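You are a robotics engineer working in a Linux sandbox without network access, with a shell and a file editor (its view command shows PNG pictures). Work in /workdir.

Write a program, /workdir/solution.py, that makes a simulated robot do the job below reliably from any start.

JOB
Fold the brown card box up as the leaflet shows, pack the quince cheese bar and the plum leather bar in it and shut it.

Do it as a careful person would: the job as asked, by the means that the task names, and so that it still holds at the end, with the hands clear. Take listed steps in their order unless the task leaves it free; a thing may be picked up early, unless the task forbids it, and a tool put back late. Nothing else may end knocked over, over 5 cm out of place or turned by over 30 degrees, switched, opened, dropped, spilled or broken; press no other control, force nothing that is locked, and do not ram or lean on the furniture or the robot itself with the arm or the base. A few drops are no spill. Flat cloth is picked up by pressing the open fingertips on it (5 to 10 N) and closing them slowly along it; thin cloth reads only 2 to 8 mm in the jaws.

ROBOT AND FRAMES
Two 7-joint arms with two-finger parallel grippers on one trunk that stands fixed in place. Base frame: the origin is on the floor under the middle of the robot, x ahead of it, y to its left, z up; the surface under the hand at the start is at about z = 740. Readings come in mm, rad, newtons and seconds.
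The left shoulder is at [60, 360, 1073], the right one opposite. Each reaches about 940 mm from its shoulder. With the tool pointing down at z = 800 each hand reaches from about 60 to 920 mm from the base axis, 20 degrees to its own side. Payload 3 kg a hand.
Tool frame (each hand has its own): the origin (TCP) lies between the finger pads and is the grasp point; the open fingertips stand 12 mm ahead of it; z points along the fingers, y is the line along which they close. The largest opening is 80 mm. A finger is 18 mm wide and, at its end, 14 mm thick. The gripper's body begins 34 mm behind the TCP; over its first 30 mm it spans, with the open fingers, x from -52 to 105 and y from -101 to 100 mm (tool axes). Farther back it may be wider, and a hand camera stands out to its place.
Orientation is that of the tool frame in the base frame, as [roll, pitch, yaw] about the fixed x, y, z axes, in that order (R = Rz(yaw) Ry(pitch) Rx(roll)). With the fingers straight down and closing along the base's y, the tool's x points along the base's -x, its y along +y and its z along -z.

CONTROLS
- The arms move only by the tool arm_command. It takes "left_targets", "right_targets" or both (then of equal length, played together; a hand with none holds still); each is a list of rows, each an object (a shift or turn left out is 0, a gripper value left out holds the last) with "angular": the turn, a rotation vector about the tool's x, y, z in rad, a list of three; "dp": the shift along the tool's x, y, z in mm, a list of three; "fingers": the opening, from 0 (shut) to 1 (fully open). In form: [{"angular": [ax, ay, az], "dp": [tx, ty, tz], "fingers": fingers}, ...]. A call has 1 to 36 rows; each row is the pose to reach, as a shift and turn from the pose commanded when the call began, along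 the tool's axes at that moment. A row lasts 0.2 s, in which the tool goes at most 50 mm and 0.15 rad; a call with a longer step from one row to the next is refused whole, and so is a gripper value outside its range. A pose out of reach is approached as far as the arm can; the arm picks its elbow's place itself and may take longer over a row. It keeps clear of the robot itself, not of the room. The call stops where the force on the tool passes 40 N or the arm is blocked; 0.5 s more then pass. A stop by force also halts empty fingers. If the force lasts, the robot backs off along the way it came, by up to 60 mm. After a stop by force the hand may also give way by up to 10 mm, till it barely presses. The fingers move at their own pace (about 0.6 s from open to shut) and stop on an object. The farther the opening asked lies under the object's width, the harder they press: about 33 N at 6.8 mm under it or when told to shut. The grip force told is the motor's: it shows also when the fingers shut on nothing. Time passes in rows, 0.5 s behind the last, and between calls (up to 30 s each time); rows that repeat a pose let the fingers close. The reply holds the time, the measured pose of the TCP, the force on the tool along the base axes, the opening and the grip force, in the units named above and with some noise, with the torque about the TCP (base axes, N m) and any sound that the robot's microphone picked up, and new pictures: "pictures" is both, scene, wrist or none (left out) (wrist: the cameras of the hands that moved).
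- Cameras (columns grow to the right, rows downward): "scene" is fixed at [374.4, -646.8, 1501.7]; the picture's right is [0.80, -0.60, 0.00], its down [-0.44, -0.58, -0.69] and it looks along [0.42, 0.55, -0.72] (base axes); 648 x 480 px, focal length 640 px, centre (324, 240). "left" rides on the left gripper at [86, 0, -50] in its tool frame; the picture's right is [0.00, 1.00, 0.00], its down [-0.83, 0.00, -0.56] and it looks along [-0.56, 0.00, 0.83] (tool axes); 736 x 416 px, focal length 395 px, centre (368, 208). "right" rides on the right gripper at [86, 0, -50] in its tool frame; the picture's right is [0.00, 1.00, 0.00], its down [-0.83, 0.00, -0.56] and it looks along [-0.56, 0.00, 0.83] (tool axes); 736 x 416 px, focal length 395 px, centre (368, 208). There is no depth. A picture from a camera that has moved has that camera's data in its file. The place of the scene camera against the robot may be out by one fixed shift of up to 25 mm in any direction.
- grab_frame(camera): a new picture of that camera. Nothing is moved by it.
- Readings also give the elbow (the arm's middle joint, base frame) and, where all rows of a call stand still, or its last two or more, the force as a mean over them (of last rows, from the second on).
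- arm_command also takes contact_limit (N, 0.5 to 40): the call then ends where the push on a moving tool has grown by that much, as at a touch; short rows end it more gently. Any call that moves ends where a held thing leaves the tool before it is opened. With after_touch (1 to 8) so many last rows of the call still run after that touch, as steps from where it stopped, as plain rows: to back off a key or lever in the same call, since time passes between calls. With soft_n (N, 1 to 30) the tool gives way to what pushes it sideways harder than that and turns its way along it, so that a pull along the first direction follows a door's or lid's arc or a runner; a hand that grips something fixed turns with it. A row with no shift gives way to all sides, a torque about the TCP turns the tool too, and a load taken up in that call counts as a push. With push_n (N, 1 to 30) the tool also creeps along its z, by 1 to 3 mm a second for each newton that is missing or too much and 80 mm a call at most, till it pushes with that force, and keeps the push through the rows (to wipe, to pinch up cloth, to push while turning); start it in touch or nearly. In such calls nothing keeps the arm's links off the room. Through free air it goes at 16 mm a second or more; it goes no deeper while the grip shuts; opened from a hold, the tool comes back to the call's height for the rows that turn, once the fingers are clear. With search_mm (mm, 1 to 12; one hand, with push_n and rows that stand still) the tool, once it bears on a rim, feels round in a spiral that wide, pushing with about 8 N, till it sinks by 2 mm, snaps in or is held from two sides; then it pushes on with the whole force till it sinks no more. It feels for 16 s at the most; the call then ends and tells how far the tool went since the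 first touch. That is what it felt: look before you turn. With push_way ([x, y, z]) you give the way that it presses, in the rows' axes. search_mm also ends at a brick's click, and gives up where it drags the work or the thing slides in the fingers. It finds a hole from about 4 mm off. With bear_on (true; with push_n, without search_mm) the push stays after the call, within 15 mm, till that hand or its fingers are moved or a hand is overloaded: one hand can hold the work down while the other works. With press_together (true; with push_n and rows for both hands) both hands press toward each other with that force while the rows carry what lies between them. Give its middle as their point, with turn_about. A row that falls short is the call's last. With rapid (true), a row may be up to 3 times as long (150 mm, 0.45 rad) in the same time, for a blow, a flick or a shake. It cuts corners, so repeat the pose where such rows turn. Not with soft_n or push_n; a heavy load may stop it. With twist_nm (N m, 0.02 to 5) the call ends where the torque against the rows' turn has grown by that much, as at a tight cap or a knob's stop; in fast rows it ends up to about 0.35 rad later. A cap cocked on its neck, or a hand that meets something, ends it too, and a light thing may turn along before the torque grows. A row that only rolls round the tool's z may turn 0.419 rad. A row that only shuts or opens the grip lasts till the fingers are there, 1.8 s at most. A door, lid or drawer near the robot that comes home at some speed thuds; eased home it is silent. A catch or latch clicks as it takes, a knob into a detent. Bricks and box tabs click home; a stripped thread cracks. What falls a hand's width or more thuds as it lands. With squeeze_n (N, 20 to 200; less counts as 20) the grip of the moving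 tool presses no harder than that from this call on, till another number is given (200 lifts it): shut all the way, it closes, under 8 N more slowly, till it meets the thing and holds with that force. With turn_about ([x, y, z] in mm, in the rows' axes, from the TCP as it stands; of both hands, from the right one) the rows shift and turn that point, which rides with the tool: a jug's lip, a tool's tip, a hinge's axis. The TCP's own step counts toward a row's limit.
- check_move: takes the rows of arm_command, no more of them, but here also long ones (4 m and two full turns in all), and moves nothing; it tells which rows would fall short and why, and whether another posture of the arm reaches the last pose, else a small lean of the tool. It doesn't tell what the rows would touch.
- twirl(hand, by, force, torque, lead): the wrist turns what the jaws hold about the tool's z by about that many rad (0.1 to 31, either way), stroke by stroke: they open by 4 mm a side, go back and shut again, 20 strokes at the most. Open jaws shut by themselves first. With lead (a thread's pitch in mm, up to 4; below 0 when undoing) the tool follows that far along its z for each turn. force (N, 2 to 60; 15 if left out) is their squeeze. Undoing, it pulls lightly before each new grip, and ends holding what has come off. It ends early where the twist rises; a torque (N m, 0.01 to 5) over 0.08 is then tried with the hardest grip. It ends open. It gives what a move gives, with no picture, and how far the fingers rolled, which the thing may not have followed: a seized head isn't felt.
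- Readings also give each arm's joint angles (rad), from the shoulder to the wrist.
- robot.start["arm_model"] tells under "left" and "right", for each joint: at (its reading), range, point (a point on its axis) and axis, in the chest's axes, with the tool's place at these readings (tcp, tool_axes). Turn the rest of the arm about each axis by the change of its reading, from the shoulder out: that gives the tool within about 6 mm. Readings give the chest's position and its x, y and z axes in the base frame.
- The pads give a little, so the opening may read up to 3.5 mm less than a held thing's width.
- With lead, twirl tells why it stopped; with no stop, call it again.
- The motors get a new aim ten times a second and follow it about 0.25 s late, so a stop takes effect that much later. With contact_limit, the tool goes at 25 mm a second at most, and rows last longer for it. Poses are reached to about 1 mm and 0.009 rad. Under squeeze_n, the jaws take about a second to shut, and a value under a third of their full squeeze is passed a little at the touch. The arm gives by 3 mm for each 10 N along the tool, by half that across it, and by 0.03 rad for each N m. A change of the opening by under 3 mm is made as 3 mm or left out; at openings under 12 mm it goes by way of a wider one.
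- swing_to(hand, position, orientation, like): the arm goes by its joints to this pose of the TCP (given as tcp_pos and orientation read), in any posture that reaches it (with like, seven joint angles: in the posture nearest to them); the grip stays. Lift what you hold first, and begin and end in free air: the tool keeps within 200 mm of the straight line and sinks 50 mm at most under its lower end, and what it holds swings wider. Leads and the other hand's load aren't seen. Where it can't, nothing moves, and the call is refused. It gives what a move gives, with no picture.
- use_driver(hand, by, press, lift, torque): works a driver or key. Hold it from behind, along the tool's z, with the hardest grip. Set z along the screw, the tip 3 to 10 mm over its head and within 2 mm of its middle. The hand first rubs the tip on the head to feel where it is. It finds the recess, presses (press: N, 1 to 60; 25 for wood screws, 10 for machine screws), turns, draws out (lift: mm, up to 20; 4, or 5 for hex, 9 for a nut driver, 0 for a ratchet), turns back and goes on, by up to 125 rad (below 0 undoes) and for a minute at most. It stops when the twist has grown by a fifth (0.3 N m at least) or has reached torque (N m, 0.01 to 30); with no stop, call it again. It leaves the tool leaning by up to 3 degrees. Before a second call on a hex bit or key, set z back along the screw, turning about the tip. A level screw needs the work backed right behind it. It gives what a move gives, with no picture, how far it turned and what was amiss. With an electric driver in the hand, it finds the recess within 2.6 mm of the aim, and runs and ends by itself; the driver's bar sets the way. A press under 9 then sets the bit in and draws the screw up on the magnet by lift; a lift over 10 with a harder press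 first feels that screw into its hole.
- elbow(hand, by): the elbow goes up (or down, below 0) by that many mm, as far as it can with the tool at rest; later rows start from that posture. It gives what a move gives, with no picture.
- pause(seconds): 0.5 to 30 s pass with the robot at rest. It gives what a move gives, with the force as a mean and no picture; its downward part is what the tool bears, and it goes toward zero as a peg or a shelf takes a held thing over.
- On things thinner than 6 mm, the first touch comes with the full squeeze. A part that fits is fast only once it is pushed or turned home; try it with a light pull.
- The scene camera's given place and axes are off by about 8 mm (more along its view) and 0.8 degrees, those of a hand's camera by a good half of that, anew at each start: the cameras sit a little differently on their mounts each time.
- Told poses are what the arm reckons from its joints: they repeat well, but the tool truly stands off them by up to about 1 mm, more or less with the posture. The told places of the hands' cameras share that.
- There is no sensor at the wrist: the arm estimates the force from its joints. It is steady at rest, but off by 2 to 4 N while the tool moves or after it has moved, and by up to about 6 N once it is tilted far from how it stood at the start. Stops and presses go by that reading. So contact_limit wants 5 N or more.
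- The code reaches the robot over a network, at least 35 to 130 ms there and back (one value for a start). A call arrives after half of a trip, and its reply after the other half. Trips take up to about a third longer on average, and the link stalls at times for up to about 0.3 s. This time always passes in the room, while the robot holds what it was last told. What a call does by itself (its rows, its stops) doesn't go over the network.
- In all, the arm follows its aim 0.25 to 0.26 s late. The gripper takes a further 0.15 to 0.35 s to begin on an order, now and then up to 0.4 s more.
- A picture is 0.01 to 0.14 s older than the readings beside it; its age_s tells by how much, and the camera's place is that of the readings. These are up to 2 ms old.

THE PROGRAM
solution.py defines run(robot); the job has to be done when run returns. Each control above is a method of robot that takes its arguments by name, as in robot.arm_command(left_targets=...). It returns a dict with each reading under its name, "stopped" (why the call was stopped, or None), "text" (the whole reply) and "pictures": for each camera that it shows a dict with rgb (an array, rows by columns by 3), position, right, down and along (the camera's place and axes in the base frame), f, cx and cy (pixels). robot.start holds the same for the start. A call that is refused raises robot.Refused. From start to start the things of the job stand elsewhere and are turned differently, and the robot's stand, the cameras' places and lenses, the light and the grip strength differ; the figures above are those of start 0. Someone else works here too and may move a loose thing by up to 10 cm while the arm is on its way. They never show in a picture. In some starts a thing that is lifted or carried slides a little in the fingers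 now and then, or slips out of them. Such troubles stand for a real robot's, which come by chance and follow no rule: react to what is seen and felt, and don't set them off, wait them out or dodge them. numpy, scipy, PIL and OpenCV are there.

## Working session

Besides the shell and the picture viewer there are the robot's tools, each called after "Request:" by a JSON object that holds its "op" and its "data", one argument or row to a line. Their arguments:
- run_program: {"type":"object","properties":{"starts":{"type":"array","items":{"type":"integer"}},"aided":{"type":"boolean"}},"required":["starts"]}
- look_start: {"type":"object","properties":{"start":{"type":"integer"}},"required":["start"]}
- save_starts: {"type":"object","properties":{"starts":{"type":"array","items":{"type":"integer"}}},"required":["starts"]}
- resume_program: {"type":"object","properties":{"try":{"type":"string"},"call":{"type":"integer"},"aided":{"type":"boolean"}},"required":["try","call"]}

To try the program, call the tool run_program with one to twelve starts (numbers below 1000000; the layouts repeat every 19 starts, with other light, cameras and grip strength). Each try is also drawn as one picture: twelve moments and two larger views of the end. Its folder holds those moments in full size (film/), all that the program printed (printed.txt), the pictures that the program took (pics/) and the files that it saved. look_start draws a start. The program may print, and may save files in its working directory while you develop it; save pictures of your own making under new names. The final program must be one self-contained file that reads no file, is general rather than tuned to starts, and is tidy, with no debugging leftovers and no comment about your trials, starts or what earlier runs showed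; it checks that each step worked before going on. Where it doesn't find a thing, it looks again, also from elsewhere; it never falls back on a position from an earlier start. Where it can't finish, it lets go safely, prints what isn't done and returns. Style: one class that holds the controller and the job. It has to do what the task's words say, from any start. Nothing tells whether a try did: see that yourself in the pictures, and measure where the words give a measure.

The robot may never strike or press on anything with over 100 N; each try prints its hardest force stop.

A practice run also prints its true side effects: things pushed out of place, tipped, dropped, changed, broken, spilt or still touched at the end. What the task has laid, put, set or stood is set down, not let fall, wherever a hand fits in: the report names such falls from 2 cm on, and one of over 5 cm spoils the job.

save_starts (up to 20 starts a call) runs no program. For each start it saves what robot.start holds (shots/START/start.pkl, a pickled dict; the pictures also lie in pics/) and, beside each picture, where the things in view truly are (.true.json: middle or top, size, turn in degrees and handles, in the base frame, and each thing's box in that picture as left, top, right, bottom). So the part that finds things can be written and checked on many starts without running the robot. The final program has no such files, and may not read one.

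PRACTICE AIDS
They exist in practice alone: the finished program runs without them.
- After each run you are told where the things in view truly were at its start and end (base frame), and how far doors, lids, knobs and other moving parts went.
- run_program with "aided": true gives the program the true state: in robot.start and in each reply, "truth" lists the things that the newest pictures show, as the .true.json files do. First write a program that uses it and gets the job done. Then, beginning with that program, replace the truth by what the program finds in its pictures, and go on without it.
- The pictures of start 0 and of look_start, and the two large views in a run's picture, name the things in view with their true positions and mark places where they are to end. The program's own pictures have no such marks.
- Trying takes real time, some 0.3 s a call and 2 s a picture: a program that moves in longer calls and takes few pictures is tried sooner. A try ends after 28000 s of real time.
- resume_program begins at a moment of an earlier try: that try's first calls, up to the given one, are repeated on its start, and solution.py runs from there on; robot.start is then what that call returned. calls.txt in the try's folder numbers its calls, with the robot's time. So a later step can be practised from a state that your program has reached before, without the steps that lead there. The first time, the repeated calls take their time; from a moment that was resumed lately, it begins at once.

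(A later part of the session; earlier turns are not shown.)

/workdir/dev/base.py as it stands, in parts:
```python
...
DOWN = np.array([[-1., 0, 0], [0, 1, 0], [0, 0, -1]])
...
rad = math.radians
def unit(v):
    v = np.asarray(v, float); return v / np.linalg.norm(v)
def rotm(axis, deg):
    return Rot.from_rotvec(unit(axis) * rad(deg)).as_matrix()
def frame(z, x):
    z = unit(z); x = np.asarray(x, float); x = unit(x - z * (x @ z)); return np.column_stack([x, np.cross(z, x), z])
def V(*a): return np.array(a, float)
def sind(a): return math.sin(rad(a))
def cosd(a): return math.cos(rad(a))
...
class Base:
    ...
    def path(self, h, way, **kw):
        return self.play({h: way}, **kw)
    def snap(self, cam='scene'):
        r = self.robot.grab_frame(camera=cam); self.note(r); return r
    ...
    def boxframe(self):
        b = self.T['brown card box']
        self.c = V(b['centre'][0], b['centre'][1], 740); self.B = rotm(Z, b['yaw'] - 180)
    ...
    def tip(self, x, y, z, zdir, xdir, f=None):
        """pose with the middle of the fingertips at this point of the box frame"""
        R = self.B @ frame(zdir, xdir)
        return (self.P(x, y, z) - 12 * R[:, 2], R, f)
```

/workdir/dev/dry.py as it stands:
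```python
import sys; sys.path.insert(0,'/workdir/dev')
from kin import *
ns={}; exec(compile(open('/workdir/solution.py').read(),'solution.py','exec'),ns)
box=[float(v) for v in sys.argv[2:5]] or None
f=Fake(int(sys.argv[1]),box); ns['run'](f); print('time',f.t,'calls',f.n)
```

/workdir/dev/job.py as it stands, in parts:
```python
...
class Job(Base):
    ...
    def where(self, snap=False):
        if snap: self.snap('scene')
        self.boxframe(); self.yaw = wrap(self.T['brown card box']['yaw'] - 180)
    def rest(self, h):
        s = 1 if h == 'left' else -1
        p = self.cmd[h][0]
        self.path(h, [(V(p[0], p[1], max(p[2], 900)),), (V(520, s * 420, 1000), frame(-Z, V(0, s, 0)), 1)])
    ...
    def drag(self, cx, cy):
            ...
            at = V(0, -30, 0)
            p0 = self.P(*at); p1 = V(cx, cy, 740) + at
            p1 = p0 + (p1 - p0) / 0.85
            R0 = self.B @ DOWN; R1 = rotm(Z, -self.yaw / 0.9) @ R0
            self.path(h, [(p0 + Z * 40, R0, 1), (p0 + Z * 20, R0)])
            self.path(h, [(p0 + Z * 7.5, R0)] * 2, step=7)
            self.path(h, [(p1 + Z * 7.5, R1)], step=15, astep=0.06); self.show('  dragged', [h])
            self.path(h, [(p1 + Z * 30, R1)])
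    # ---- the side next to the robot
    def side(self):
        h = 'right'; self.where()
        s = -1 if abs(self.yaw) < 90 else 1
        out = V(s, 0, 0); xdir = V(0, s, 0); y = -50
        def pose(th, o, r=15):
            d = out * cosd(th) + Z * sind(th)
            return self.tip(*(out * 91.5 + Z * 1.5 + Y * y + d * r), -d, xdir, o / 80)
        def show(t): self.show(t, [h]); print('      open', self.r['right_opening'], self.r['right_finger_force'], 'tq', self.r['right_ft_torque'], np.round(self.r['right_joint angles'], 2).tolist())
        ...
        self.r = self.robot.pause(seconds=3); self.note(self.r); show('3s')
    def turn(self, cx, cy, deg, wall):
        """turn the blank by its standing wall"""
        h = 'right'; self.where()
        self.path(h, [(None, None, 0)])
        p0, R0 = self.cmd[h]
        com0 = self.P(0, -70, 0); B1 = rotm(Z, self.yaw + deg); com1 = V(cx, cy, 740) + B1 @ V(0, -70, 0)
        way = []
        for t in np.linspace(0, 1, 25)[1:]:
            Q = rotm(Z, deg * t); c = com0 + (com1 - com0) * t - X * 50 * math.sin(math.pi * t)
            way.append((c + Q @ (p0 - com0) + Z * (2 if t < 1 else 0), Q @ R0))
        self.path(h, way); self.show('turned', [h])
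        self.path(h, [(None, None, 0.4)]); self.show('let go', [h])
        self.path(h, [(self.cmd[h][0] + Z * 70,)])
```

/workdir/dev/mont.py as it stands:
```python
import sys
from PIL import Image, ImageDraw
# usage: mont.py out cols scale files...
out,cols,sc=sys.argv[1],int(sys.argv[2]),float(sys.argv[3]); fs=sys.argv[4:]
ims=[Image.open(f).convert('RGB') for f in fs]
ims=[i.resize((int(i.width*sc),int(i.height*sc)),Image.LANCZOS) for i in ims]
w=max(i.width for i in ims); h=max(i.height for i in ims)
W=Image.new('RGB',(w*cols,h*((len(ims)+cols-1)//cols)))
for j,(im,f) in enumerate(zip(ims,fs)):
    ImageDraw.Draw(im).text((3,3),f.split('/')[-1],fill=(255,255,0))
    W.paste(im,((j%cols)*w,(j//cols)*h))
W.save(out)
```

```bash
cd /workdir; python3 - <<'E'
s=open('dev/job.py').read()
i=s.index("    # ---- the side next")
s=s[:i]+'''    def find_edge(self):
        self.path('right', [(V(610, -300, 980), frame(-Z, -Y), 1)])
        r = self.snap('right')
        if 'Fake' in str(self.robot): return
        c = r['pictures']['right']
        xs = np.arange(440, 640, 0.5); ys = np.arange(-330, 60, 6.0)
        G = np.stack(np.meshgrid(xs, ys, [740.], indexing='ij'), -1)[:, :, 0]
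        d = G - c['position']; z = d @ c['along']
        u = c['cx'] + c['f'] * (d @ c['right']) / z - .5; v = c['cy'] + c['f'] * (d @ c['down']) / z - .5
        im = cv2.remap(np.asarray(c['rgb'], np.float32), u.astype(np.float32), v.astype(np.float32), cv2.INTER_LINEAR)
        blue = (im[..., 2] - im[..., 0]) / (im[..., 2] + im[..., 0] + 5)
        b = cv2.GaussianBlur(blue, (1, 7), 0)
        g = np.clip(b[4:] - b[:-4], -.05, .05).mean(1)
        self.edge = xs[2 + g.argmax()]; print('edge', self.edge, g.max())
    def near(self):
        self.where(); return -1 if abs(self.yaw) < 90 else 1
    # ---- the side next to the robot
    def side(self):
        h = 'right'; s = self.near()
        out = V(s, 0, 0); xdir = V(0, s, 0); y = -20
        def pose(th, o, r=22):
            d = out * cosd(th) + Z * sind(th)
            return self.tip(*(out * 91.5 + Z * 1.5 + Y * y + d * r), -d, xdir, o / 80)
        self.path(h, [pose(90, 50, 90), pose(55, 50, 90), pose(20, 50, 70), pose(20, 50)])
        self.path(h, [pose(20, 0)]); self.show('pinch', [h])
        self.path(h, [pose(t, 0) for t in np.linspace(20, 112, 14)[1:]]); self.show('bent', [h])
        self.path(h, [pose(90, 0), pose(70, 0), pose(65, 40), pose(65, 40), pose(70, 60, 70)]); self.show('rest', [h])
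    def flatten(self):
        h = 'right'; s = self.near()
        out = V(s, 0, 0); xdir = V(0, s, 0); y = 0
        def fork(phi, o, press):
            M = V(-55, 3 - press) + V(cosd(phi), sind(phi)) * (14 + o / 2)
            return self.tip(*(out * (91.5 + M[0]) + Z * M[1] + Y * y), out * sind(phi) - Z * cosd(phi), xdir, o / 80)
        self.path(h, [fork(10, 80, -55), fork(10, 80, -3)])
        self.path(h, [fork(10, 80, 8)] * 2, step=6); self.show('anchor', [h])
        steps = list(zip(np.r_[np.linspace(12, 27, 7), [27] * 8], np.linspace(76, 20, 15), np.r_[[8] * 11, 9, 10, 11, 12]))
        self.path(h, [fork(*a) for a in steps[:11]]); self.show('over', [h])
        self.path(h, [fork(*a) for a in steps[11:]]); self.show('flat', [h]); print('     ', self.r['right_opening'], self.r['right_finger_force'])
        self.path(h, [fork(*a) for a in steps[-2:1:-2]]); self.show('back', [h])
        self.path(h, [fork(15, 70, -60)]); self.show('rest', [h])
'''+s[s.index("    def turn("):]
open('dev/job.py','w').write(s)
E
cat > dev/e2.py <<'E'
def run(robot):
    j = Job(robot)
    j.rest('left')
    j.find_edge()
    j.where()
    j.drag(j.edge + 2 + 91.5, j.c[1])
    j.side()
    j.flatten()
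E
cat dev/base.py dev/job.py dev/e2.py > solution.py; python3 dev/dry.py 14 610 -200 0 | grep fake | cut -c1-200
```

```text
   [fake call 3]  right SHORT 101 0.40 right LIMIT j6 [1.91, 0.88, -0.91, 2.84, 0.59, -0.46, -0.7]
   [fake call 4]  right SHORT 101 0.40 right LIMIT j6 [1.91, 0.88, -0.91, 2.84, 0.59, -0.46, -0.7]
   [fake call 5]  right SHORT 88 0.33
   [fake call 10]  right LOW 5 hand
   [fake call 11]  right LOW 7 hand
```

```bash
cd /workdir; sed -i 's/91.5, j.c\[1\])/91.5, -150)/' dev/e2.py; cat dev/base.py dev/job.py dev/e2.py > solution.py
```

```text
(no output)
```

Request:
{"op": "run_program", "data": {
  "starts": [14,7,16],
  "aided": true
}}

```text
start 14: the program ran to its end; ended at 44 s after 21 calls; force stops 1, the hardest at 40 N; side effects: none; picture: runs/017_start14/film.png
truly, at the start (base frame, mm): brown card box middle [729.0, -227.0, 741.0], turned -179.0 degrees; quince cheese bar middle [818.0, 205.0, 750.0], turned -9.0 degrees; brown card box inside top [729.0, -229.0, 743.0], turned -179.0 degrees; plum leather bar middle [890.0, 91.0, 750.0], turned -19.0 degrees; brown card box right side middle [613.0, -229.0, 741.0], turned to 0.0 degrees (shut 90.0, open 0.0); brown card box right back ear middle [615.0, -339.0, 741.0], turned to 0.0 degrees (shut 90.0, open 0.0); brown card box right front ear middle [612.0, -116.0, 741.0], turned to -0.0 degrees (shut 90.0, open 0.0); brown card box back wall middle [730.0, -338.0, 741.0], turned to -0.0 degrees (shut 90.0, open 0.0); brown card box right lid wing middle [626.0, -448.0, 741.0], turned to 0.0 degrees (shut 90.0, open 0.0); brown card box front wall middle [727.0, -116.0, 741.0], turned to -0.0 degrees (shut 90.0, open 0.0); brown card box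 wall top middle [727.0, -89.0, 741.0], turned to -0.0 degrees (shut 90.0, open 0.0); brown card box inner wall middle [726.0, -62.0, 741.0], turned to 0.0 degrees (shut 90.0, open 0.0); brown card box lid middle [732.0, -443.0, 741.0], turned to 0.0 degrees (shut 90.0, open 0.0); brown card box left side middle [844.0, -225.0, 741.0], turned to 0.0 degrees (shut 90.0, open 0.0); brown card box left back ear middle [846.0, -336.0, 741.0], turned to 0.0 degrees (shut 90.0, open 0.0); brown card box left front ear middle [843.0, -113.0, 741.0], turned to -0.0 degrees (shut 90.0, open 0.0)
truly, at the end (base frame, mm): brown card box middle [635.0, -155.0, 742.0], turned -180.0 degrees; quince cheese bar middle [818.0, 205.0, 750.0], turned -9.0 degrees; brown card box inside top [635.0, -157.0, 743.0], turned -180.0 degrees; plum leather bar middle [890.0, 91.0, 750.0], turned -19.0 degrees; brown card box right side middle [536.0, -155.0, 764.0], turned to 70.5 degrees (shut 90.0, open 0.0); brown card box right back ear middle [535.0, -266.0, 764.0], turned to -1.3 degrees (shut 90.0, open 0.0); brown card box right front ear middle [535.0, -43.0, 764.0], turned to -1.3 degrees (shut 90.0, open 0.0); brown card box back wall middle [636.0, -266.0, 742.0], turned to 0.0 degrees (shut 90.0, open 0.0); brown card box front wall middle [635.0, -44.0, 742.0], turned to 0.1 degrees (shut 90.0, open 0.0); brown card box wall top middle [635.0, -17.0, 742.0], turned to -0.0 degrees (shut 90.0, open 0.0); brown card box inner wall middle [635.0, 10.0, 742.0], turned to -0.0 degrees (shut 90.0, open 0.0); brown card box left side middle [751.0, -155.0, 742.0], turned to 1.0 degrees (shut 90.0, open 0.0); brown card box right lid wing middle [530.0, -375.0, 742.0], turned to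 0.0 degrees (shut 90.0, open 0.0); brown card box left back ear middle [751.0, -265.0, 742.0], turned to 0.1 degrees (shut 90.0, open 0.0); brown card box lid middle [636.0, -371.0, 741.0], turned to -0.0 degrees (shut 90.0, open 0.0); brown card box left front ear middle [750.0, -42.0, 742.0], turned to 0.0 degrees (shut 90.0, open 0.0)
truly, parts that move: brown card box right side turns from 90 (shut) to 0 (open) degrees: 0 at the start, 0 to 135.9 on the way, 70.5 at the end; brown card box right back ear turns from 90 (shut) to 0 (open) degrees: 0 at the start, -3 to 0.1 on the way, -1.3 at the end; brown card box right front ear turns from 90 (shut) to 0 (open) degrees: -0 at the start, -3 to 0.1 on the way, -1.3 at the end; brown card box back wall turns from 90 (shut) to 0 (open) degrees: -0 at the start, -0 to -0 on the way, 0 at the end; brown card box right lid wing turns from 90 (shut) to 0 (open) degrees: 0 at the start, 0 to 0 on the way, 0 at the end; brown card box front wall turns from 90 (shut) to 0 (open) degrees: -0 at the start, -0 to 0.1 on the way, 0.1 at the end; brown card box wall top turns from 90 (shut) to 0 (open) degrees: -0 at the start, -0 to -0 on the way, -0 at the end; brown card box inner wall turns from 90 (shut) to 0 (open) degrees: 0 at the start, 0 to 0 on the way, -0 at the end
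edge 528.5 0.049790516
drag t=7 box 729 -227 741 -179 0 |  | r[-120.3  -71.6  228. ] F[ 0.4 -0.1  0.4]
  dragged t=14 box 635 -163 741 -179 0 |  | r[-121.1   61.7    3. ] F[ 4.7 -3.3 11.7]
drag t=15 box 635 -163 742 -179 0 |  | r[-32.3  -3.8  18.1] F[ 1.7 -1.7  2.7]
  dragged t=18 box 626 -153 741 -179 0 |  | r[-11.5 -16.8   3. ] F[ 5.3 -5.1 11.2]
drag t=19 box 625 -152 742 -179 0 |  | r[ -6.4 -26.4  17.4] F[ 0.7  1.3 -1. ]
pinch t=27 box 627 -153 742 -179 0 | LS=1.0 RS=18.5 | r[-112.1  -20.2    9.7] F[ 1.7 -2.8 -1.7]
bent t=31 box 626 -154 741 -179 0 | LS=1.0 RS=111.6 | r[-82.2 -20.4  23.8] F[ 0.3 -3.4  8.4]
rest t=33 box 627 -155 742 -179 0 | LS=1.0 RS=55.0 | r[-115.5  -20.8   66.6] F[ 2.8 -2.1  1. ]
anchor t=36 box 628 -154 741 -179 0 | LS=1.0 RS=55.0 | r[-88.6   0.5   9.7] F[-3.3 -3.2 14.9]
over t=39 box 628 -154 741 -179 0 | LS=1.0 RS=116.8 | r[-65.1   0.7  16.3] F[-3.1 -2.4 18.5]
   stopped: stopped in row 4 (right hand): the force on the tool passed its limit at 40 N (the readings are from after the stop); the commanded pose is now the measured one
flat t=41 box 633 -154 741 -180 0 | LS=1.0 RBE=-3.0 RFE=-3.0 RS=135.9 | r[-59.2   1.8  15.5] F[ 0.2 -3.4  8.7]
      20.5 2.1
back t=42 box 638 -154 741 180 0 | LS=1.0 RBE=-1.3 RFE=-1.3 RS=70.6 | r[-74.7   1.6  15.7] F[ 7.5  0.4 13.7]
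rest t=44 box 635 -155 742 -180 0 | LS=1.0 RBE=-1.3 RFE=-1.3 RS=70.5 | r[-83.6  -1.3  72.8] F[ 1.8 -2.   1.6]

start 7: the program ran to its end; ended at 44 s after 21 calls; force stops 0; side effects: none; picture: runs/017_start7/film.png
truly, at the start (base frame, mm): brown card box middle [701.0, -188.0, 741.0], turned -178.0 degrees; quince cheese bar middle [660.0, 140.0, 750.0], turned -129.0 degrees; brown card box inside top [701.0, -190.0, 743.0], turned -178.0 degrees; plum leather bar middle [881.0, 165.0, 750.0], turned 116.0 degrees; brown card box right back ear middle [590.0, -303.0, 741.0], turned to 0.0 degrees (shut 90.0, open 0.0); brown card box right side middle [585.0, -193.0, 741.0], turned to 0.0 degrees (shut 90.0, open 0.0); brown card box back wall middle [705.0, -299.0, 741.0], turned to -0.0 degrees (shut 90.0, open 0.0); brown card box right lid wing middle [604.0, -412.0, 741.0], turned to 0.0 degrees (shut 90.0, open 0.0); brown card box lid middle [710.0, -404.0, 741.0], turned to 0.0 degrees (shut 90.0, open 0.0); brown card box right front ear middle [581.0, -81.0, 741.0], turned to -0.0 degrees (shut 90.0, open 0.0); brown card box left back ear middle [821.0, -294.0, 741.0], turned to 0.0 degrees (shut 90.0, open 0.0); brown card box front wall middle [696.0, -78.0, 741.0], turned to -0.0 degrees (shut 90.0, open 0.0); brown card box left side middle [816.0, -184.0, 741.0], turned to 0.0 degrees (shut 90.0, open 0.0); brown card box left lid wing middle [815.0, -403.0, 741.0], turned to 0.0 degrees (shut 90.0, open 0.0); brown card box wall top middle [695.0, -50.0, 741.0], turned to -0.0 degrees (shut 90.0, open 0.0); brown card box lid flap middle [714.0, -505.0, 741.0], turned to 0.0 degrees (shut 90.0, open 0.0)
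truly, at the end (base frame, mm): brown card box middle [620.0, -151.0, 742.0], turned -179.0 degrees; quince cheese bar middle [660.0, 140.0, 750.0], turned -129.0 degrees; brown card box inside top [620.0, -152.0, 743.0], turned -179.0 degrees; plum leather bar middle [881.0, 165.0, 750.0], turned 116.0 degrees; brown card box right side middle [522.0, -152.0, 765.0], turned to 74.7 degrees (shut 90.0, open 0.0); brown card box right back ear middle [522.0, -262.0, 764.0], turned to -4.3 degrees (shut 90.0, open 0.0); brown card box right front ear middle [518.0, -40.0, 764.0], turned to -4.3 degrees (shut 90.0, open 0.0); brown card box back wall middle [621.0, -261.0, 741.0], turned to -0.0 degrees (shut 90.0, open 0.0); brown card box front wall middle [618.0, -40.0, 742.0], turned to 0.1 degrees (shut 90.0, open 0.0); brown card box wall top middle [618.0, -13.0, 742.0], turned to -0.0 degrees (shut 90.0, open 0.0); brown card box inner wall middle [618.0, 14.0, 742.0], turned to -0.0 degrees (shut 90.0, open 0.0); brown card box left side middle [736.0, -149.0, 742.0], turned to 0.9 degrees (shut 90.0, open 0.0); brown card box right lid wing middle [517.0, -372.0, 742.0], turned to 0.0 degrees (shut 90.0, open 0.0); brown card box left back ear middle [737.0, -259.0, 742.0], turned to 0.1 degrees (shut 90.0, open 0.0); brown card box lid middle [623.0, -367.0, 742.0], turned to 0.0 degrees (shut 90.0, open 0.0); brown card box left front ear middle [734.0, -37.0, 742.0], turned to 0.0 degrees (shut 90.0, open 0.0)
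truly, parts that move: brown card box right back ear turns from 90 (shut) to 0 (open) degrees: 0 at the start, -20.4 to 0 on the way, -4.3 at the end; brown card box right side turns from 90 (shut) to 0 (open) degrees: 0 at the start, 0 to 144 on the way, 74.7 at the end; brown card box back wall turns from 90 (shut) to 0 (open) degrees: -0 at the start, -0 to -0 on the way, -0 at the end; brown card box right lid wing turns from 90 (shut) to 0 (open) degrees: 0 at the start, 0 to 0 on the way, 0 at the end; brown card box lid turns from 90 (shut) to 0 (open) degrees: 0 at the start, 0 to 0 on the way, 0 at the end; brown card box right front ear turns from 90 (shut) to 0 (open) degrees: -0 at the start, -20.5 to 0.1 on the way, -4.3 at the end; brown card box left back ear turns from 90 (shut) to 0 (open) degrees: 0 at the start, 0 to 0.1 on the way, 0.1 at the end; brown card box front wall turns from 90 (shut) to 0 (open) degrees: -0 at the start, -0 to 0.1 on the way, 0.1 at the end
edge 519.0 0.050000004
drag t=7 box 701 -188 741 -178 0 |  | r[ -95.1 -108.9  228. ] F[ 1.  -2.9 -1.1]
  dragged t=13 box 623 -157 741 -178 0 |  | r[-99.5  17.    3.3] F[ 5.5 -2.6 14.3]
drag t=14 box 623 -157 741 -178 0 |  | r[-27.3 -15.8  17.6] F[-0.8 -1.9 -2.3]
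  dragged t=17 box 615 -152 741 -179 0 |  | r[ -9.  -23.1   3.3] F[ 4.2 -5.  13.6]
drag t=18 box 614 -152 742 -179 0 |  | r[ -4.9 -27.3  17.4] F[ 2.3 -2.6 -1. ]
pinch t=26 box 616 -152 742 -179 0 | LS=0.9 RS=18.9 | r[-112.2  -20.6    9.1] F[ 1.7 -0.   1.3]
bent t=30 box 615 -153 741 -179 0 | LS=0.9 RS=111.5 | r[-81.7 -20.5  24.2] F[-0.7 -2.8  4.7]
rest t=33 box 615 -152 742 -179 0 | LS=0.9 RS=55.8 | r[-116.   -19.6   67. ] F[-0.  -1.2 -2.8]
anchor t=36 box 616 -151 741 -179 0 | LS=0.9 RS=55.8 | r[-88.7  -0.3   9.8] F[-4.4 -3.3 13.4]
over t=39 box 616 -151 741 -179 0 | LS=0.9 RS=116.5 | r[-65.5   0.3  15.9] F[-7.9 -2.6 15.7]
flat t=41 box 619 -150 741 -179 0 | LS=0.9 RBE=-20.4 RFE=-20.5 RS=144.0 | r[-57.8   1.   12.4] F[-12.   -2.1  27.4]
      22.3 7.9
back t=43 box 623 -150 741 -179 0 | LS=0.9 RBE=-4.3 RFE=-4.3 RS=74.8 | r[-75.4   1.3  16.1] F[ 4.6 -1.3 10. ]
rest t=44 box 620 -151 742 -179 0 | LS=0.9 RBE=-4.3 RFE=-4.3 RS=74.7 | r[-83.8  -0.1  75.1] F[-1.3 -1.8 -1.8]

start 16: the program ran to its end; ended at 51 s after 29 calls; force stops 1, the hardest at 40 N; side effects: none; picture: runs/017_start16/film.png
truly, at the start (base frame, mm): brown card box middle [715.0, -208.0, 741.0], turned 172.0 degrees; quince cheese bar middle [609.0, 119.0, 750.0], turned 79.0 degrees; brown card box inside top [715.0, -210.0, 743.0], turned 172.0 degrees; plum leather bar middle [769.0, 155.0, 750.0], turned 141.0 degrees; brown card box right back ear middle [585.0, -301.0, 741.0], turned to 0.0 degrees (shut 90.0, open 0.0); brown card box right side middle [601.0, -192.0, 741.0], turned to 0.0 degrees (shut 90.0, open 0.0); brown card box right lid wing middle [579.0, -410.0, 741.0], turned to 0.0 degrees (shut 90.0, open 0.0); brown card box right front ear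 middle [617.0, -80.0, 741.0], turned to -0.0 degrees (shut 90.0, open 0.0); brown card box back wall middle [699.0, -318.0, 741.0], turned to -0.0 degrees (shut 90.0, open 0.0); brown card box lid middle [684.0, -422.0, 741.0], turned to 0.0 degrees (shut 90.0, open 0.0); brown card box front wall middle [731.0, -99.0, 741.0], turned to -0.0 degrees (shut 90.0, open 0.0); brown card box wall top middle [735.0, -72.0, 741.0], turned to -0.0 degrees (shut 90.0, open 0.0); brown card box inner wall middle [739.0, -45.0, 741.0], turned to 0.0 degrees (shut 90.0, open 0.0); brown card box left back ear middle [813.0, -334.0, 741.0], turned to 0.0 degrees (shut 90.0, open 0.0); brown card box left side middle [830.0, -225.0, 741.0], turned to 0.0 degrees (shut 90.0, open 0.0); brown card box lid flap middle [669.0, -522.0, 741.0], turned to 0.0 degrees (shut 90.0, open 0.0)
truly, at the end (base frame, mm): brown card box middle [631.0, -152.0, 741.0], turned 177.0 degrees; quince cheese bar middle [609.0, 119.0, 750.0], turned 79.0 degrees; brown card box inside top [630.0, -154.0, 743.0], turned 177.0 degrees; plum leather bar middle [769.0, 155.0, 750.0], turned 141.0 degrees; brown card box right side middle [532.0, -146.0, 764.0], turned to 71.7 degrees (shut 90.0, open 0.0); brown card box right back ear middle [525.0, -256.0, 764.0], turned to -2.1 degrees (shut 90.0, open 0.0); brown card box right front ear middle [537.0, -34.0, 764.0], turned to -2.0 degrees (shut 90.0, open 0.0); brown card box front wall middle [637.0, -41.0, 742.0], turned to 0.1 degrees (shut 90.0, open 0.0); brown card box back wall middle [624.0, -262.0, 742.0], turned to 0.0 degrees (shut 90.0, open 0.0); brown card box wall top middle [638.0, -14.0, 742.0], turned to -0.0 degrees (shut 90.0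, open 0.0); brown card box inner wall middle [640.0, 13.0, 742.0], turned to -0.0 degrees (shut 90.0, open 0.0); brown card box left side middle [746.0, -158.0, 742.0], turned to 0.9 degrees (shut 90.0, open 0.0); brown card box right lid wing middle [513.0, -365.0, 742.0], turned to 0.0 degrees (shut 90.0, open 0.0); brown card box left back ear middle [740.0, -268.0, 742.0], turned to 0.1 degrees (shut 90.0, open 0.0); brown card box lid middle [618.0, -368.0, 742.0], turned to -0.0 degrees (shut 90.0, open 0.0); brown card box left front ear middle [752.0, -46.0, 742.0], turned to 0.1 degrees (shut 90.0, open 0.0)
truly, parts that move: brown card box right back ear turns from 90 (shut) to 0 (open) degrees: 0 at the start, -2.1 to 0 on the way, -2.1 at the end; brown card box right side turns from 90 (shut) to 0 (open) degrees: 0 at the start, 0 to 134.4 on the way, 71.7 at the end; brown card box right lid wing turns from 90 (shut) to 0 (open) degrees: 0 at the start, 0 to 0 on the way, 0 at the end; brown card box right front ear turns from 90 (shut) to 0 (open) degrees: -0 at the start, -2 to 0.1 on the way, -2 at the end; brown card box back wall turns from 90 (shut) to 0 (open) degrees: -0 at the start, -0 to -0 on the way, 0 at the end; brown card box lid turns from 90 (shut) to 0 (open) degrees: 0 at the start, 0 to 0 on the way, -0 at the end; brown card box front wall turns from 90 (shut) to 0 (open) degrees: -0 at the start, -0 to 0.2 on the way, 0.1 at the end; brown card box wall top turns from 90 (shut) to 0 (open) degrees: -0 at the start, -0 to -0 on the way, -0 at the end
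edge 518.0 0.050000004
drag t=6 box 715 -208 741 172 0 |  | r[ -91.6 -105.4  227.9] F[-2.1  0.2  0.5]
  dragged t=14 box 626 -157 741 175 0 |  | r[-120.3   21.3    3. ] F[ 6.2 -2.1 13.5]
drag t=15 box 625 -156 742 175 0 |  | r[-29.9 -16.7  17.2] F[ 0.5  0.3 -0.6]
  dragged t=18 box 618 -152 741 176 0 |  | r[ -8.5 -24.3   3. ] F[ 5.9 -2.5 14.3]
drag t=19 box 617 -152 741 176 0 |  | r[ -5.7 -27.2  17.1] F[ 0.2  0.4 -0.5]
  dragged t=22 box 618 -152 741 176 0 |  | r[ -1.5 -28.5   2.8] F[ 1.  -2.1 15.9]
drag t=22 box 617 -152 741 176 0 |  | r[ -3.9 -28.2  17.3] F[0.6 0.5 0. ]
  dragged t=26 box 618 -151 741 177 0 |  | r[ -0.9 -28.6   3.1] F[ 3.2 -2.3 15. ]
pinch t=34 box 619 -151 742 177 0 | LS=1.0 RS=18.7 | r[-112.1  -20.3    9.1] F[-1.9 -0.8  0. ]
bent t=37 box 617 -151 741 177 0 | LS=0.9 RS=111.3 | r[-82.5 -20.1  24.3] F[-0.2 -0.4  7.1]
rest t=40 box 619 -150 742 177 0 | LS=0.9 RS=55.0 | r[-115.8  -19.6   66.5] F[ 0.4  1.8 -0.8]
anchor t=43 box 620 -150 741 177 0 | LS=0.9 RS=55.0 | r[-88.9   0.7   9.9] F[-3.6 -0.9 15.4]
over t=46 box 620 -149 741 177 0 | LS=0.9 RS=116.3 | r[-64.9   1.5  15.9] F[-6.7  0.4 18.5]
   stopped: stopped in row 4 (right hand): the force on the tool passed its limit at 40 N (the readings are from after the stop); the commanded pose is now the measured one
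flat t=48 box 628 -150 741 177 0 | LS=0.9 RBE=-2.1 RFE=-2.0 RS=134.4 | r[-57.9   2.1  14.5] F[-0.3  2.   5.3]
      20.5 1.6
back t=50 box 634 -150 741 177 0 | LS=0.9 RBE=-2.1 RFE=-2.0 RS=71.8 | r[-74.4   1.6  15.8] F[ 5.6  3.1 15.2]
rest t=51 box 631 -152 741 177 0 | LS=0.9 RBE=-2.1 RFE=-2.0 RS=71.7 | r[-84.1  -0.6  73.6] F[1.  0.9 0.1]
```

```bash
cd /workdir; cat > dev/job.py <<'E'

def wrap(a): return (a + 180) % 360 - 180
def blank():
    P = {'front': ('base', (0, 86.5), (0, 1)), 'top': ('front', (0, 134.6), (0, 1)), 'inner': ('top', (0, 141.2), (0, 1)),
         'back': ('base', (0, -86.5), (0, -1)), 'lid': ('back', (0, -134.7), (0, -1)), 'flap': ('lid', (0, -297.6), (0, -1))}
    for s in (-1, 1):
        P['side', s] = ('base', (91.5 * s, 0), (s, 0)); P['wing', s] = ('lid', (87 * s, 0), (s, 0))
        for e in (-1, 1): P['ear', s, e] = (('side', s), (0, 83.2 * e), (0, e))
    return P
PANELS = blank()
class Job(Base):
    edge = 528
    def where(self, snap=False):
        if snap: self.snap('scene')
        self.boxframe(); self.yaw = wrap(self.T['brown card box']['yaw'] - 180)
    def place(self, name, ang):
        """rotation and shift that take the flat panel to its place in the base frame"""
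        if name == 'base': return self.B, self.c
        parent, o, d = PANELS[name]
        R, t = self.place(parent, ang)
        o = V(*o, 1.5); Q = rotm(np.cross(V(*d, 0), Z), ang.get(name, 0))
        return R @ Q, t + R @ (o - Q @ o)
    def on(self, name, ang, at, zdir, xdir, o=None):
        R, t = self.place(name, ang); T = R @ frame(zdir, xdir)
        return (t + R @ V(*at) - 12 * T[:, 2], T, None if o is None else o / 80)
    def split(self, h, R):
        z = R[:, 2]; ax = np.cross(-Z, z); s = np.linalg.norm(ax)
        tilt = ax / s * math.atan2(s, -z[2]) if s > 1e-9 else np.zeros(3)
        x = Rot.from_rotvec(-tilt).apply(R[:, 0]); mid = 65 if h == 'right' else -65
        return tilt, wrap(math.degrees(math.atan2(-x[1], -x[0])) - mid) + mid
    def over(self, h, pose, clear=130):
        """way to a pose: up, across with the wrist turning inside its range, down"""
        p0, R0 = self.cmd[h]; p1, R1, f = pose
        (t0, a0), (t1, a1) = self.split(h, R0), self.split(h, R1)
        q0, q1 = V(*p0[:2], max(p0[2], 740 + clear)), V(*p1[:2], max(p1[2], 740 + clear))
        n = max(1, math.ceil(np.linalg.norm(q1 - q0) / 45), math.ceil((np.linalg.norm(t1 - t0) + rad(abs(a1 - a0))) / 0.14))
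        way = [(q0, R0)] + [(q0 + (q1 - q0) * k / n, Rot.from_rotvec(t0 + (t1 - t0) * k / n).as_matrix() @ rotm(Z, a0 + (a1 - a0) * k / n) @ DOWN, f) for k in range(1, n + 1)]
        return way + [pose]
    def to(self, h, pose, clear=130): return self.path(h, self.over(h, pose, clear), astep=0.145)
    def rest(self, h):
        s = 1 if h == 'left' else -1
        self.to(h, (V(540, s * 420, 980), frame(-Z, V(0, s, 0)), 1))
    # ---- drag the flat blank
    def drag(self, cx, cy):
        h = 'right'
        for k in range(4):
            self.where(); self.show('drag', [h])
            d = V(cx, cy, 740) - self.c
            if abs(d[0]) < 6 and abs(d[1]) < 25 and abs(self.yaw) < 5: return True
            at = V(0, -30, 0)
            p0 = self.P(*at); p1 = V(cx, cy, 740) + at
            p1 = p0 + (p1 - p0) / 0.85 + unit(p1 - p0) * 2
            R0 = self.B @ DOWN; R1 = rotm(Z, -self.yaw / 0.8) @ R0
            self.to(h, (p0 + Z * 20, R0, 1), 30)
            self.path(h, [(p0 + Z * 6.5, R0)] * 2, step=7)
            self.path(h, [(p1 + Z * 6.5, R1)], step=15, astep=0.06)
            self.path(h, [(p1 + Z * 30, R1)])
    def find_edge(self):
        self.to('right', (V(610, -300, 980), frame(-Z, -Y), 1))
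        r = self.snap('right')
        if 'Fake' in str(self.robot): return
        c = r['pictures']['right']
        xs = np.arange(440, 640, 0.5); ys = np.arange(-330, 60, 6.0)
        G = np.stack(np.meshgrid(xs, ys, [740.], indexing='ij'), -1)[:, :, 0]
        d = G - c['position']; z = d @ c['along']
        u = c['cx'] + c['f'] * (d @ c['right']) / z - .5; v = c['cy'] + c['f'] * (d @ c['down']) / z - .5
        im = cv2.remap(np.asarray(c['rgb'], np.float32), u.astype(np.float32), v.astype(np.float32), cv2.INTER_LINEAR)
        blue = (im[..., 2] - im[..., 0]) / (im[..., 2] + im[..., 0] + 5)
        b = cv2.GaussianBlur(blue, (1, 7), 0)
        g = np.clip(b[4:] - b[:-4], -.2, .2).mean(1)
        self.edge = xs[2 + g.argmax()]; print('edge', self.edge, g.max())
    def near(self):
        self.where(); return -1 if abs(self.yaw) < 90 else 1
    # ---- the side next to the robot
    def side(self):
        h = 'right'; s = self.near()
        def pose(th, o, r=22):
            return self.on(('side', s), {('side', s): th}, (s * (91.5 + r), 0, 1.5), V(-s, 0, 0), V(0, s, 0), o)
        self.path(h, self.over(h, pose(90, 50, 90), 90) + [pose(55, 50, 90), pose(20, 50, 70), pose(20, 50)], astep=0.145)
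        self.path(h, [pose(20, 0)])
        self.path(h, [pose(t, 0) for t in np.linspace(20, 100, 11)[1:]], astep=0.145); self.show('bent', [h])
        self.path(h, [pose(80, 0), pose(62, 0), pose(60, 40), pose(60, 40), pose(70, 60, 70)], astep=0.145); self.show('rest', [h])
    def flatten(self):
        h = 'right'; s = self.near()
        out = V(s, 0, 0); xdir = V(0, s, 0); y = 0
        def fork(phi, o, press):
            M = V(-54, 3 - press) + V(cosd(phi), sind(phi)) * (14 + o / 2)
            return self.tip(*(out * (91.5 + M[0]) + Z * M[1] + Y * y), out * sind(phi) - Z * cosd(phi), xdir, o / 80)
        self.path(h, [fork(10, 80, -55), fork(10, 80, -3)])
        steps = list(zip(np.r_[np.linspace(12, 27, 7), [27] * 7], np.linspace(76, 24, 14), [8] * 14))
        self.path(h, [fork(10, 80, 2), fork(10, 80, 8), fork(10, 80, 8)] + [fork(*a) for a in steps]); self.show('flat', [h])
        self.path(h, [fork(*a) for a in steps[-3:2:-2]] + [fork(17, 68, -5), fork(10, 68, -60)]); self.show('rest', [h])
    def carry(self, cx, cy, deg):
        """move the blank by the standing wall next to the robot"""
        h = 'right'; s = self.near()
        def pose(th, o, r=20, u=0):
            return self.on(('side', s), {('side', s): th}, (s * (91.5 + r), -50, 1.5 - u), V(-s, 0, 0), V(0, s, 0), o)
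        self.path(h, [pose(78, 50, 70), pose(78, 50)])
        self.path(h, [pose(78, 0)])
        p0, R0, _ = pose(88, 0)
        com0 = self.P(0, -70, 0); B1 = rotm(Z, self.yaw + deg); com1 = V(cx, cy, 740) + B1 @ V(0, -70, 0)
        way = [(p0, R0)]
        n = max(4, int(abs(deg) / 8) + 1)
        for t in np.linspace(0, 1, n + 1)[1:]:
            Q = rotm(Z, deg * t); c = com0 + (com1 - com0) * t - X * 50 * math.sin(math.pi * t) * (abs(deg) > 90)
            way.append((c + Q @ (p0 - com0) + Z * (2 if t < 1 else 0), Q @ R0))
        self.c = V(cx, cy, 740); self.B = B1
        self.path(h, way + [pose(76, 0)], astep=0.145); self.show('carried', [h])
        self.path(h, [pose(76, 50)])
        self.path(h, [pose(76, 50, 75)]); self.show('let go', [h])
    def hand_at(self, e):
        """the hand on the side of that end of the box"""
        return 'left' if e * self.B[1, 1] > 0 else 'right'
    def hold(self, h, x, y, lean=0, press=6, o=80):
        own = self.B.T @ V(0, 1 if h == 'left' else -1, 0); own = Y * np.sign(own[1])
        z = -Z * cosd(lean) - own * sind(lean); up = 9 * sind(lean)
        self.to(h, self.tip(x, y, 8 + up, z, own, o / 80), 100)
        self.path(h, [self.tip(x, y, 3 + up - press, z, own)] * 2, step=6)
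    def ears(self, e):
        self.where(); h = self.hand_at(e); g = self.hand_at(-e)
        self.hold(g, 0, -180 if e > 0 else 170); self.show('hold', [g])
        near = self.near()
        for s in (near, -near):
            self.where()
            def pose(th, o, side=80, up=0):
                flip = 1 if s * near > 0 else -1
                return self.on(('ear', s, e), {('side', s): side, ('ear', s, e): th}, (s * (91.5 + 24 + up), e * (83.2 + 39), 1.5), V(-s, 0, 0), V(0, e * flip, 0), o)
            self.path(h, self.over(h, pose(0, 40, 76, 40), 90) + [pose(0, 40, 76)], astep=0.145)
            self.path(h, [pose(0, 0, 76)])
            self.path(h, [pose(t, 0) for t in np.linspace(0, 140, 18)[1:]], astep=0.145); self.show('ear', [h])
            self.path(h, [pose(t, 0) for t in np.linspace(140, 90, 7)[1:]] + [pose(90, 30), pose(90, 30, 78, 45)], astep=0.145); self.show('rest', [h])
        self.path(g, [(self.cmd[g][0] + Z * 60,)])
E
cat > dev/e2.py <<'E'
def run(robot):
    j = Job(robot)
    j.rest('left')
    j.find_edge()
    j.drag(j.edge + 91.5, -150)
    j.side()
    j.flatten()
    j.where(); j.carry(j.edge + 91.5, -170, -180 - j.yaw)
    j.side()
    j.flatten()
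    j.where(); j.carry(j.edge - 25 + 91.5, -50, -wrap(j.yaw - 180))
    j.snap('scene')
E
cat > dev/e3.py <<'E'
def run(robot):
    j = Job(robot)
    j.where(True)
    j.rest('left')
    j.ears(1)
    j.ears(-1)
    j.rest('left'); j.rest('right')
    j.snap('scene'); j.show('end')
E
cat dev/base.py dev/job.py dev/e3.py > solution.py; python3 dev/dry.py 14 595 -50 180 | grep fake | cut -c1-200;  python3 dev/dry.py 14 640 -50 180 | grep fake | cut -c1-200
```

```text
   [fake call 11]  right SHORT 225 1.28 right LIMIT j7 [1.29, 1.39, -1.29, 2.05, 1.44, 1.41, 2.04]
   [fake call 12]  right SHORT 214 1.22 right LIMIT j7 [1.29, 1.39, -1.29, 1.86, 1.44, 1.41, 2.04]
   [fake call 14]  right SHORT 297 1.58 right LIMIT j7 [1.29, 1.39, -1.29, 2.46, 1.44, 1.41, 2.04]
   [fake call 15]  right SHORT 283 1.59 right LIMIT j7 [1.29, 1.39, -1.29, 2.46, 1.44, 1.41, 2.04]
   [fake call 23]  GAP -53 fore-fore row 6 left SHORT 240 1.44 left LIMIT j7 [1.3, 1.32, -1.2, 1.93, 1.38, 1.34, 2.05]
   [fake call 24]  GAP -45 fore-fore row 0 left SHORT 230 1.38 left LIMIT j7 [1.3, 1.32, -1.2, 1.75, 1.38, 1.34, 2.05]
   [fake call 25]  GAP -43 fore-fore row 0 right SHORT 289 1.59 right LIMIT j7 [1.29, 1.39, -1.29, 2.46, 1.44, 1.41, 2.04]
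   [fake call 26]  GAP -45 fore-fore row 4 left SHORT 341 1.45 left LOW 1 cam left LIMIT j7 [1.3, 1.32, -1.2, 2.71, 1.38, 1.34, 2.05]
   [fake call 27]  GAP -14 fore-fore row 0 right SHORT 309 1.42 right LIMIT j7 [1.2, 1.39, -1.86, 2.76, 1.44, 1.41, 2.04]
   [fake call 11]  right SHORT 218 1.33 right LIMIT j7 [1.14, 1.32, -1.19, 1.88, 1.34, 1.33, 2.06]
   [fake call 12]  right SHORT 209 1.27 right LIMIT j7 [1.12, 1.32, -1.19, 1.68, 1.34, 1.33, 2.06]
   [fake call 14]  right SHORT 290 1.68 right LOW 2 cam right LIMIT j7 [1.12, 1.32, -1.19, 2.25, 1.34, 1.33, 2.06]
   [fake call 15]  right SHORT 272 1.68 right LOW 2 cam right LIMIT j7 [1.12, 1.32, -1.19, 2.25, 1.34, 1.33, 2.06]
   [fake call 23]  GAP -9 fore-fore row 15 left SHORT 246 1.49 left LIMIT j7 [1.18, 1.37, -1.18, 1.73, 1.3, 1.36, 2.08]
   [fake call 24]  GAP -9 fore-fore row 3 left SHORT 236 1.43 left LIMIT j7 [1.18, 1.37, -1.18, 1.55, 1.3, 1.36, 2.08]
   [fake call 25]  GAP -7 fore-fore row 1 right SHORT 281 1.68 right LOW 2 cam right LIMIT j7 [1.12, 1.32, -1.19, 2.25, 1.34, 1.33, 2.06]
   [fake call 26]  GAP -9 fore-fore row 2 left SHORT 343 1.43 left LOW -14 cam left LIMIT j7 [1.18, 1.37, -1.18, 2.61, 1.3, 1.36, 2.08]
   [fake call 27]  right SHORT 330 1.39 right LOW -2 cam right LIMIT j7 [1.12, 1.32, -1.19, 2.58, 1.34, 1.33, 2.06]
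```

```bash
cd /workdir; python3 - <<'E'
s=open('dev/job.py').read()
s=s.replace("                flip = 1 if s * near > 0 else -1\n","").replace("V(0, e * flip, 0)","V(0, e, 0)")
open('dev/job.py','w').write(s)
E
cat dev/base.py dev/job.py dev/e3.py > solution.py; python3 dev/dry.py 14 595 -50 180 | grep fake | cut -c1-200;  python3 dev/dry.py 14 640 -50 180 | grep fake | cut -c1-200
python3 - <<'E'
a=open('/workdir/dev/e2.py').read(); b=open('/workdir/dev/e3.py').read()
open('/workdir/dev/e4.py','w').write(a+b[b.index("    j.ears(1)"):])
E
cat dev/base.py dev/job.py dev/e4.py > solution.py
```

```text
(no output)
```

Request:
{"op": "run_program", "data": {
  "starts": [14],
  "aided": true
}}

```text
start 14: the program ran to its end; ended at 154 s after 62 calls; force stops 1, the hardest at 40 N; side effects: none; picture: runs/018_start14/film.png
truly, at the start (base frame, mm): brown card box middle [729.0, -227.0, 741.0], turned -179.0 degrees; quince cheese bar middle [818.0, 205.0, 750.0], turned -9.0 degrees; brown card box inside top [729.0, -229.0, 743.0], turned -179.0 degrees; plum leather bar middle [890.0, 91.0, 750.0], turned -19.0 degrees; brown card box right side middle [613.0, -229.0, 741.0], turned to 0.0 degrees (shut 90.0, open 0.0); brown card box right back ear middle [615.0, -339.0, 741.0], turned to 0.0 degrees (shut 90.0, open 0.0); brown card box right front ear middle [612.0, -116.0, 741.0], turned to -0.0 degrees (shut 90.0, open 0.0); brown card box back wall middle [730.0, -338.0, 741.0], turned to -0.0 degrees (shut 90.0, open 0.0); brown card box right lid wing middle [626.0, -448.0, 741.0], turned to 0.0 degrees (shut 90.0, open 0.0); brown card box front wall middle [727.0, -116.0, 741.0], turned to -0.0 degrees (shut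 90.0, open 0.0); brown card box wall top middle [727.0, -89.0, 741.0], turned to -0.0 degrees (shut 90.0, open 0.0); brown card box inner wall middle [726.0, -62.0, 741.0], turned to 0.0 degrees (shut 90.0, open 0.0); brown card box lid middle [732.0, -443.0, 741.0], turned to 0.0 degrees (shut 90.0, open 0.0); brown card box left side middle [844.0, -225.0, 741.0], turned to 0.0 degrees (shut 90.0, open 0.0); brown card box left back ear middle [846.0, -336.0, 741.0], turned to 0.0 degrees (shut 90.0, open 0.0); brown card box left front ear middle [843.0, -113.0, 741.0], turned to -0.0 degrees (shut 90.0, open 0.0)
truly, at the end (base frame, mm): brown card box middle [596.0, -50.0, 742.0], turned 0.0 degrees; quince cheese bar middle [818.0, 205.0, 750.0], turned -9.0 degrees; brown card box inside top [596.0, -48.0, 743.0], turned 0.0 degrees; plum leather bar middle [890.0, 91.0, 750.0], turned -19.0 degrees; brown card box inner wall middle [596.0, -215.0, 742.0], turned to 0.1 degrees (shut 90.0, open 0.0); brown card box wall top middle [596.0, -188.0, 742.0], turned to -0.1 degrees (shut 90.0, open 0.0); brown card box left front ear middle [521.0, -143.0, 774.0], turned to 71.5 degrees (shut 90.0, open 0.0); brown card box front wall middle [596.0, -161.0, 742.0], turned to 0.0 degrees (shut 90.0, open 0.0); brown card box right front ear middle [671.0, -143.0, 774.0], turned to 71.3 degrees (shut 90.0, open 0.0); brown card box left side middle [496.0, -50.0, 764.0], turned to 67.9 degrees (shut 90.0, open 0.0); brown card box left back ear middle [519.0, 42.0, 773.0], turned to 71.3 degrees (shut 90.0, open 0.0); brown card box back wall middle [596.0, 61.0, 742.0], turned to -0.1 degrees (shut 90.0, open 0.0)
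truly, parts that move: brown card box right side turns from 90 (shut) to 0 (open) degrees: 0 at the start, 0 to 137.3 on the way, 69 at the end; brown card box right back ear turns from 90 (shut) to 0 (open) degrees: 0 at the start, -4.9 to 139.8 on the way, 71 at the end; brown card box right front ear turns from 90 (shut) to 0 (open) degrees: -0 at the start, -4.9 to 139.7 on the way, 71.3 at the end; brown card box back wall turns from 90 (shut) to 0 (open) degrees: -0 at the start, -0.7 to 0.1 on the way, -0.1 at the end; brown card box right lid wing turns from 90 (shut) to 0 (open) degrees: 0 at the start, 0 to 0.2 on the way, 0.2 at the end; brown card box front wall turns from 90 (shut) to 0 (open) degrees: -0 at the start, -0.2 to 0.1 on the way, 0 at the end; brown card box wall top turns from 90 (shut) to 0 (open) degrees: -0 at the start, -0.1 to -0 on the way, -0.1 at the end; brown card box inner wall turns from 90 (shut) to 0 (open) degrees: 0 at the start, 0 to 0.2 on the way, 0.1 at the end
5 -154 741 -179 0 | LS=0.9 RS=98.8 | r[-86.8   0.2  24.2] F[-0.4  1.   4.6]
rest t=34 box 624 -155 742 -179 0 | LS=0.9 RS=48.2 | r[-115.7    0.3   66.5] F[ 1.3 -1.   0.2]
flat t=40 box 627 -154 741 -179 0 | LS=0.9 RBE=-4.9 RFE=-4.9 RS=137.3 | r[-60.5   0.9  13.5] F[-7.5 -5.  23.8]
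rest t=42 box 630 -154 742 -179 0 | LS=0.9 RS=70.0 | r[-84.9  -0.4  69.8] F[ 3.2 -1.5  0.3]
carried t=51 box 620 -170 742 0 0 | LS=0.7 RS=76.0 | r[-96.6 -49.7  21.1] F[0.2 0.7 0.8]
let go t=54 box 620 -170 742 0 0 | LS=0.7 RS=70.0 | r[-109.7  -48.9   74.2] F[-1.4  2.3  2.2]
bent t=68 box 622 -170 741 0 0 | LS=98.8 RS=69.5 | r[86.7  0.1 24.3] F[-0.3  2.3  6.1]
rest t=71 box 622 -171 742 0 0 | LS=48.5 RS=69.5 | r[115.4   0.2  66.9] F[-1.6 -0.2 -0.1]
flat t=77 box 625 -170 741 0 0 | LBE=-4.2 LFE=-4.2 LS=136.9 RS=69.5 | r[60.2 -0.7 13.9] F[ 7.2  4.  20.8]
rest t=79 box 628 -170 742 0 0 | LBE=-0.7 LFE=-0.6 LS=69.6 RS=69.4 | r[84.3  0.3 70.1] F[ 0.1 -0.3  0.4]
carried t=84 box 596 -49 742 0 0 | LBE=-0.7 LFE=-0.6 LS=75.6 RS=69.2 | r[ 96.  -50.5  21.1] F[-1.   0.9  4.3]
let go t=87 box 596 -49 742 0 0 | LBE=-0.7 LFE=-0.6 LS=69.6 RS=69.2 | r[109.4 -49.9  73.7] F[-2.2  2.8 -0.1]
hold t=91 box 596 -50 742 0 0 | LBE=-0.7 LFE=-0.6 LS=69.5 RS=69.2 | l[   0.1 -178.7    3.1] F[ 3.3  0.4 11.7]
ear t=98 box 596 -51 742 0 0 | BW=-0.7 LBE=-0.6 LFE=140.2 LS=79.4 LID=0.7 RS=69.2 | r[70.3 52.6 29. ] F[-3.2 -1.6 -1.2]
rest t=102 box 596 -51 742 0 0 | LBE=-0.6 LFE=71.7 LS=67.7 RS=69.2 | r[68.1 83.  76.3] F[-2.2  1.1 -2.6]
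ear t=112 box 597 -51 742 0 0 | LBE=-0.6 LFE=71.7 LS=67.7 RFE=139.7 RS=79.8 | r[-71.   53.4  29.8] F[2.6 1.5 0. ]
rest t=116 box 597 -51 742 0 0 | LBE=-0.6 LFE=71.7 LS=67.7 RFE=71.4 RS=68.8 | r[-67.4  83.1  77. ] F[-0.8  0.8 -0.8]
hold t=122 box 597 -51 742 0 0 | LBE=-0.6 LFE=71.6 LS=67.7 RFE=71.4 RS=68.8 | r[ -0.6 170.3   2.9] F[ 2.9  5.3 15.7]
ear t=129 box 597 -50 742 0 0 | LBE=140.3 LFE=71.5 LS=80.1 RFE=71.3 RS=68.8 | l[ 72.1 -54.   29.8] F[ 3.2 -2.3 -0.9]
rest t=133 box 597 -50 742 0 0 | LBE=71.4 LFE=71.5 LS=67.9 RFE=71.3 RS=68.8 | l[ 69.4 -83.4  78. ] F[ 1.2  1.3 -2.3]
ear t=143 box 596 -50 742 0 0 | LBE=71.3 LFE=71.5 LS=67.9 RBE=139.8 RFE=71.3 RS=79.7 | l[-69.6 -53.3  29.8] F[-0.7  1.1 -2. ]
rest t=147 box 596 -50 742 0 0 | LBE=71.3 LFE=71.5 LS=67.9 RBE=71.1 RFE=71.3 RS=69.0 | l[-66.7 -82.9  78. ] F[ 1.6  2.6 -1.9]
end t=154 box 596 -50 742 0 0 | LBE=71.3 LFE=71.5 LS=67.9 RBE=71.0 RFE=71.3 RS=69.0 | l[  57.2 -469.8  227.9] F[-0.3  3.2 -2.4] r[ 57.7 370.6 227.4] F[-2.1 -0.7  1.5]
```

```bash
cd /workdir; grep -n -B2 -A2 'stopped\|!!' runs/018_start14/printed.txt | cut -c1-250; tail -3 runs/018_start14/calls.txt; ls runs/018_start14/pics | tail -4; python3 dev/mont.py pics/a.png 1 1.6 $(ls runs/018_start14/pics/*scene.png | tail -1)
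```

```text
1-edge 528.5 0.090344466
2-drag t=7 box 729 -227 741 -179 0 |  | r[-120.4  -71.4  227.9] F[-1.1 -0.7  0.6]
3:   stopped: stopped in row 7 (right hand): the force on the tool passed its limit at 40 N (the readings are from after the stop); the commanded pose is now the measured one
4-drag t=14 box 684 -197 742 -179 0 |  | r[-84.7  33.1  17.3] F[ 0.9 -1.9  0.3]
5-drag t=20 box 623 -154 742 -179 0 |  | r[-16.6 -16.7  17.6] F[ 1.6 -1.9  0.1]
60 151.4 s arm_command
61 153.7 s arm_command
62 153.8 s grab_frame
049_scene.json
049_scene.png
082_scene.json
082_scene.png
```

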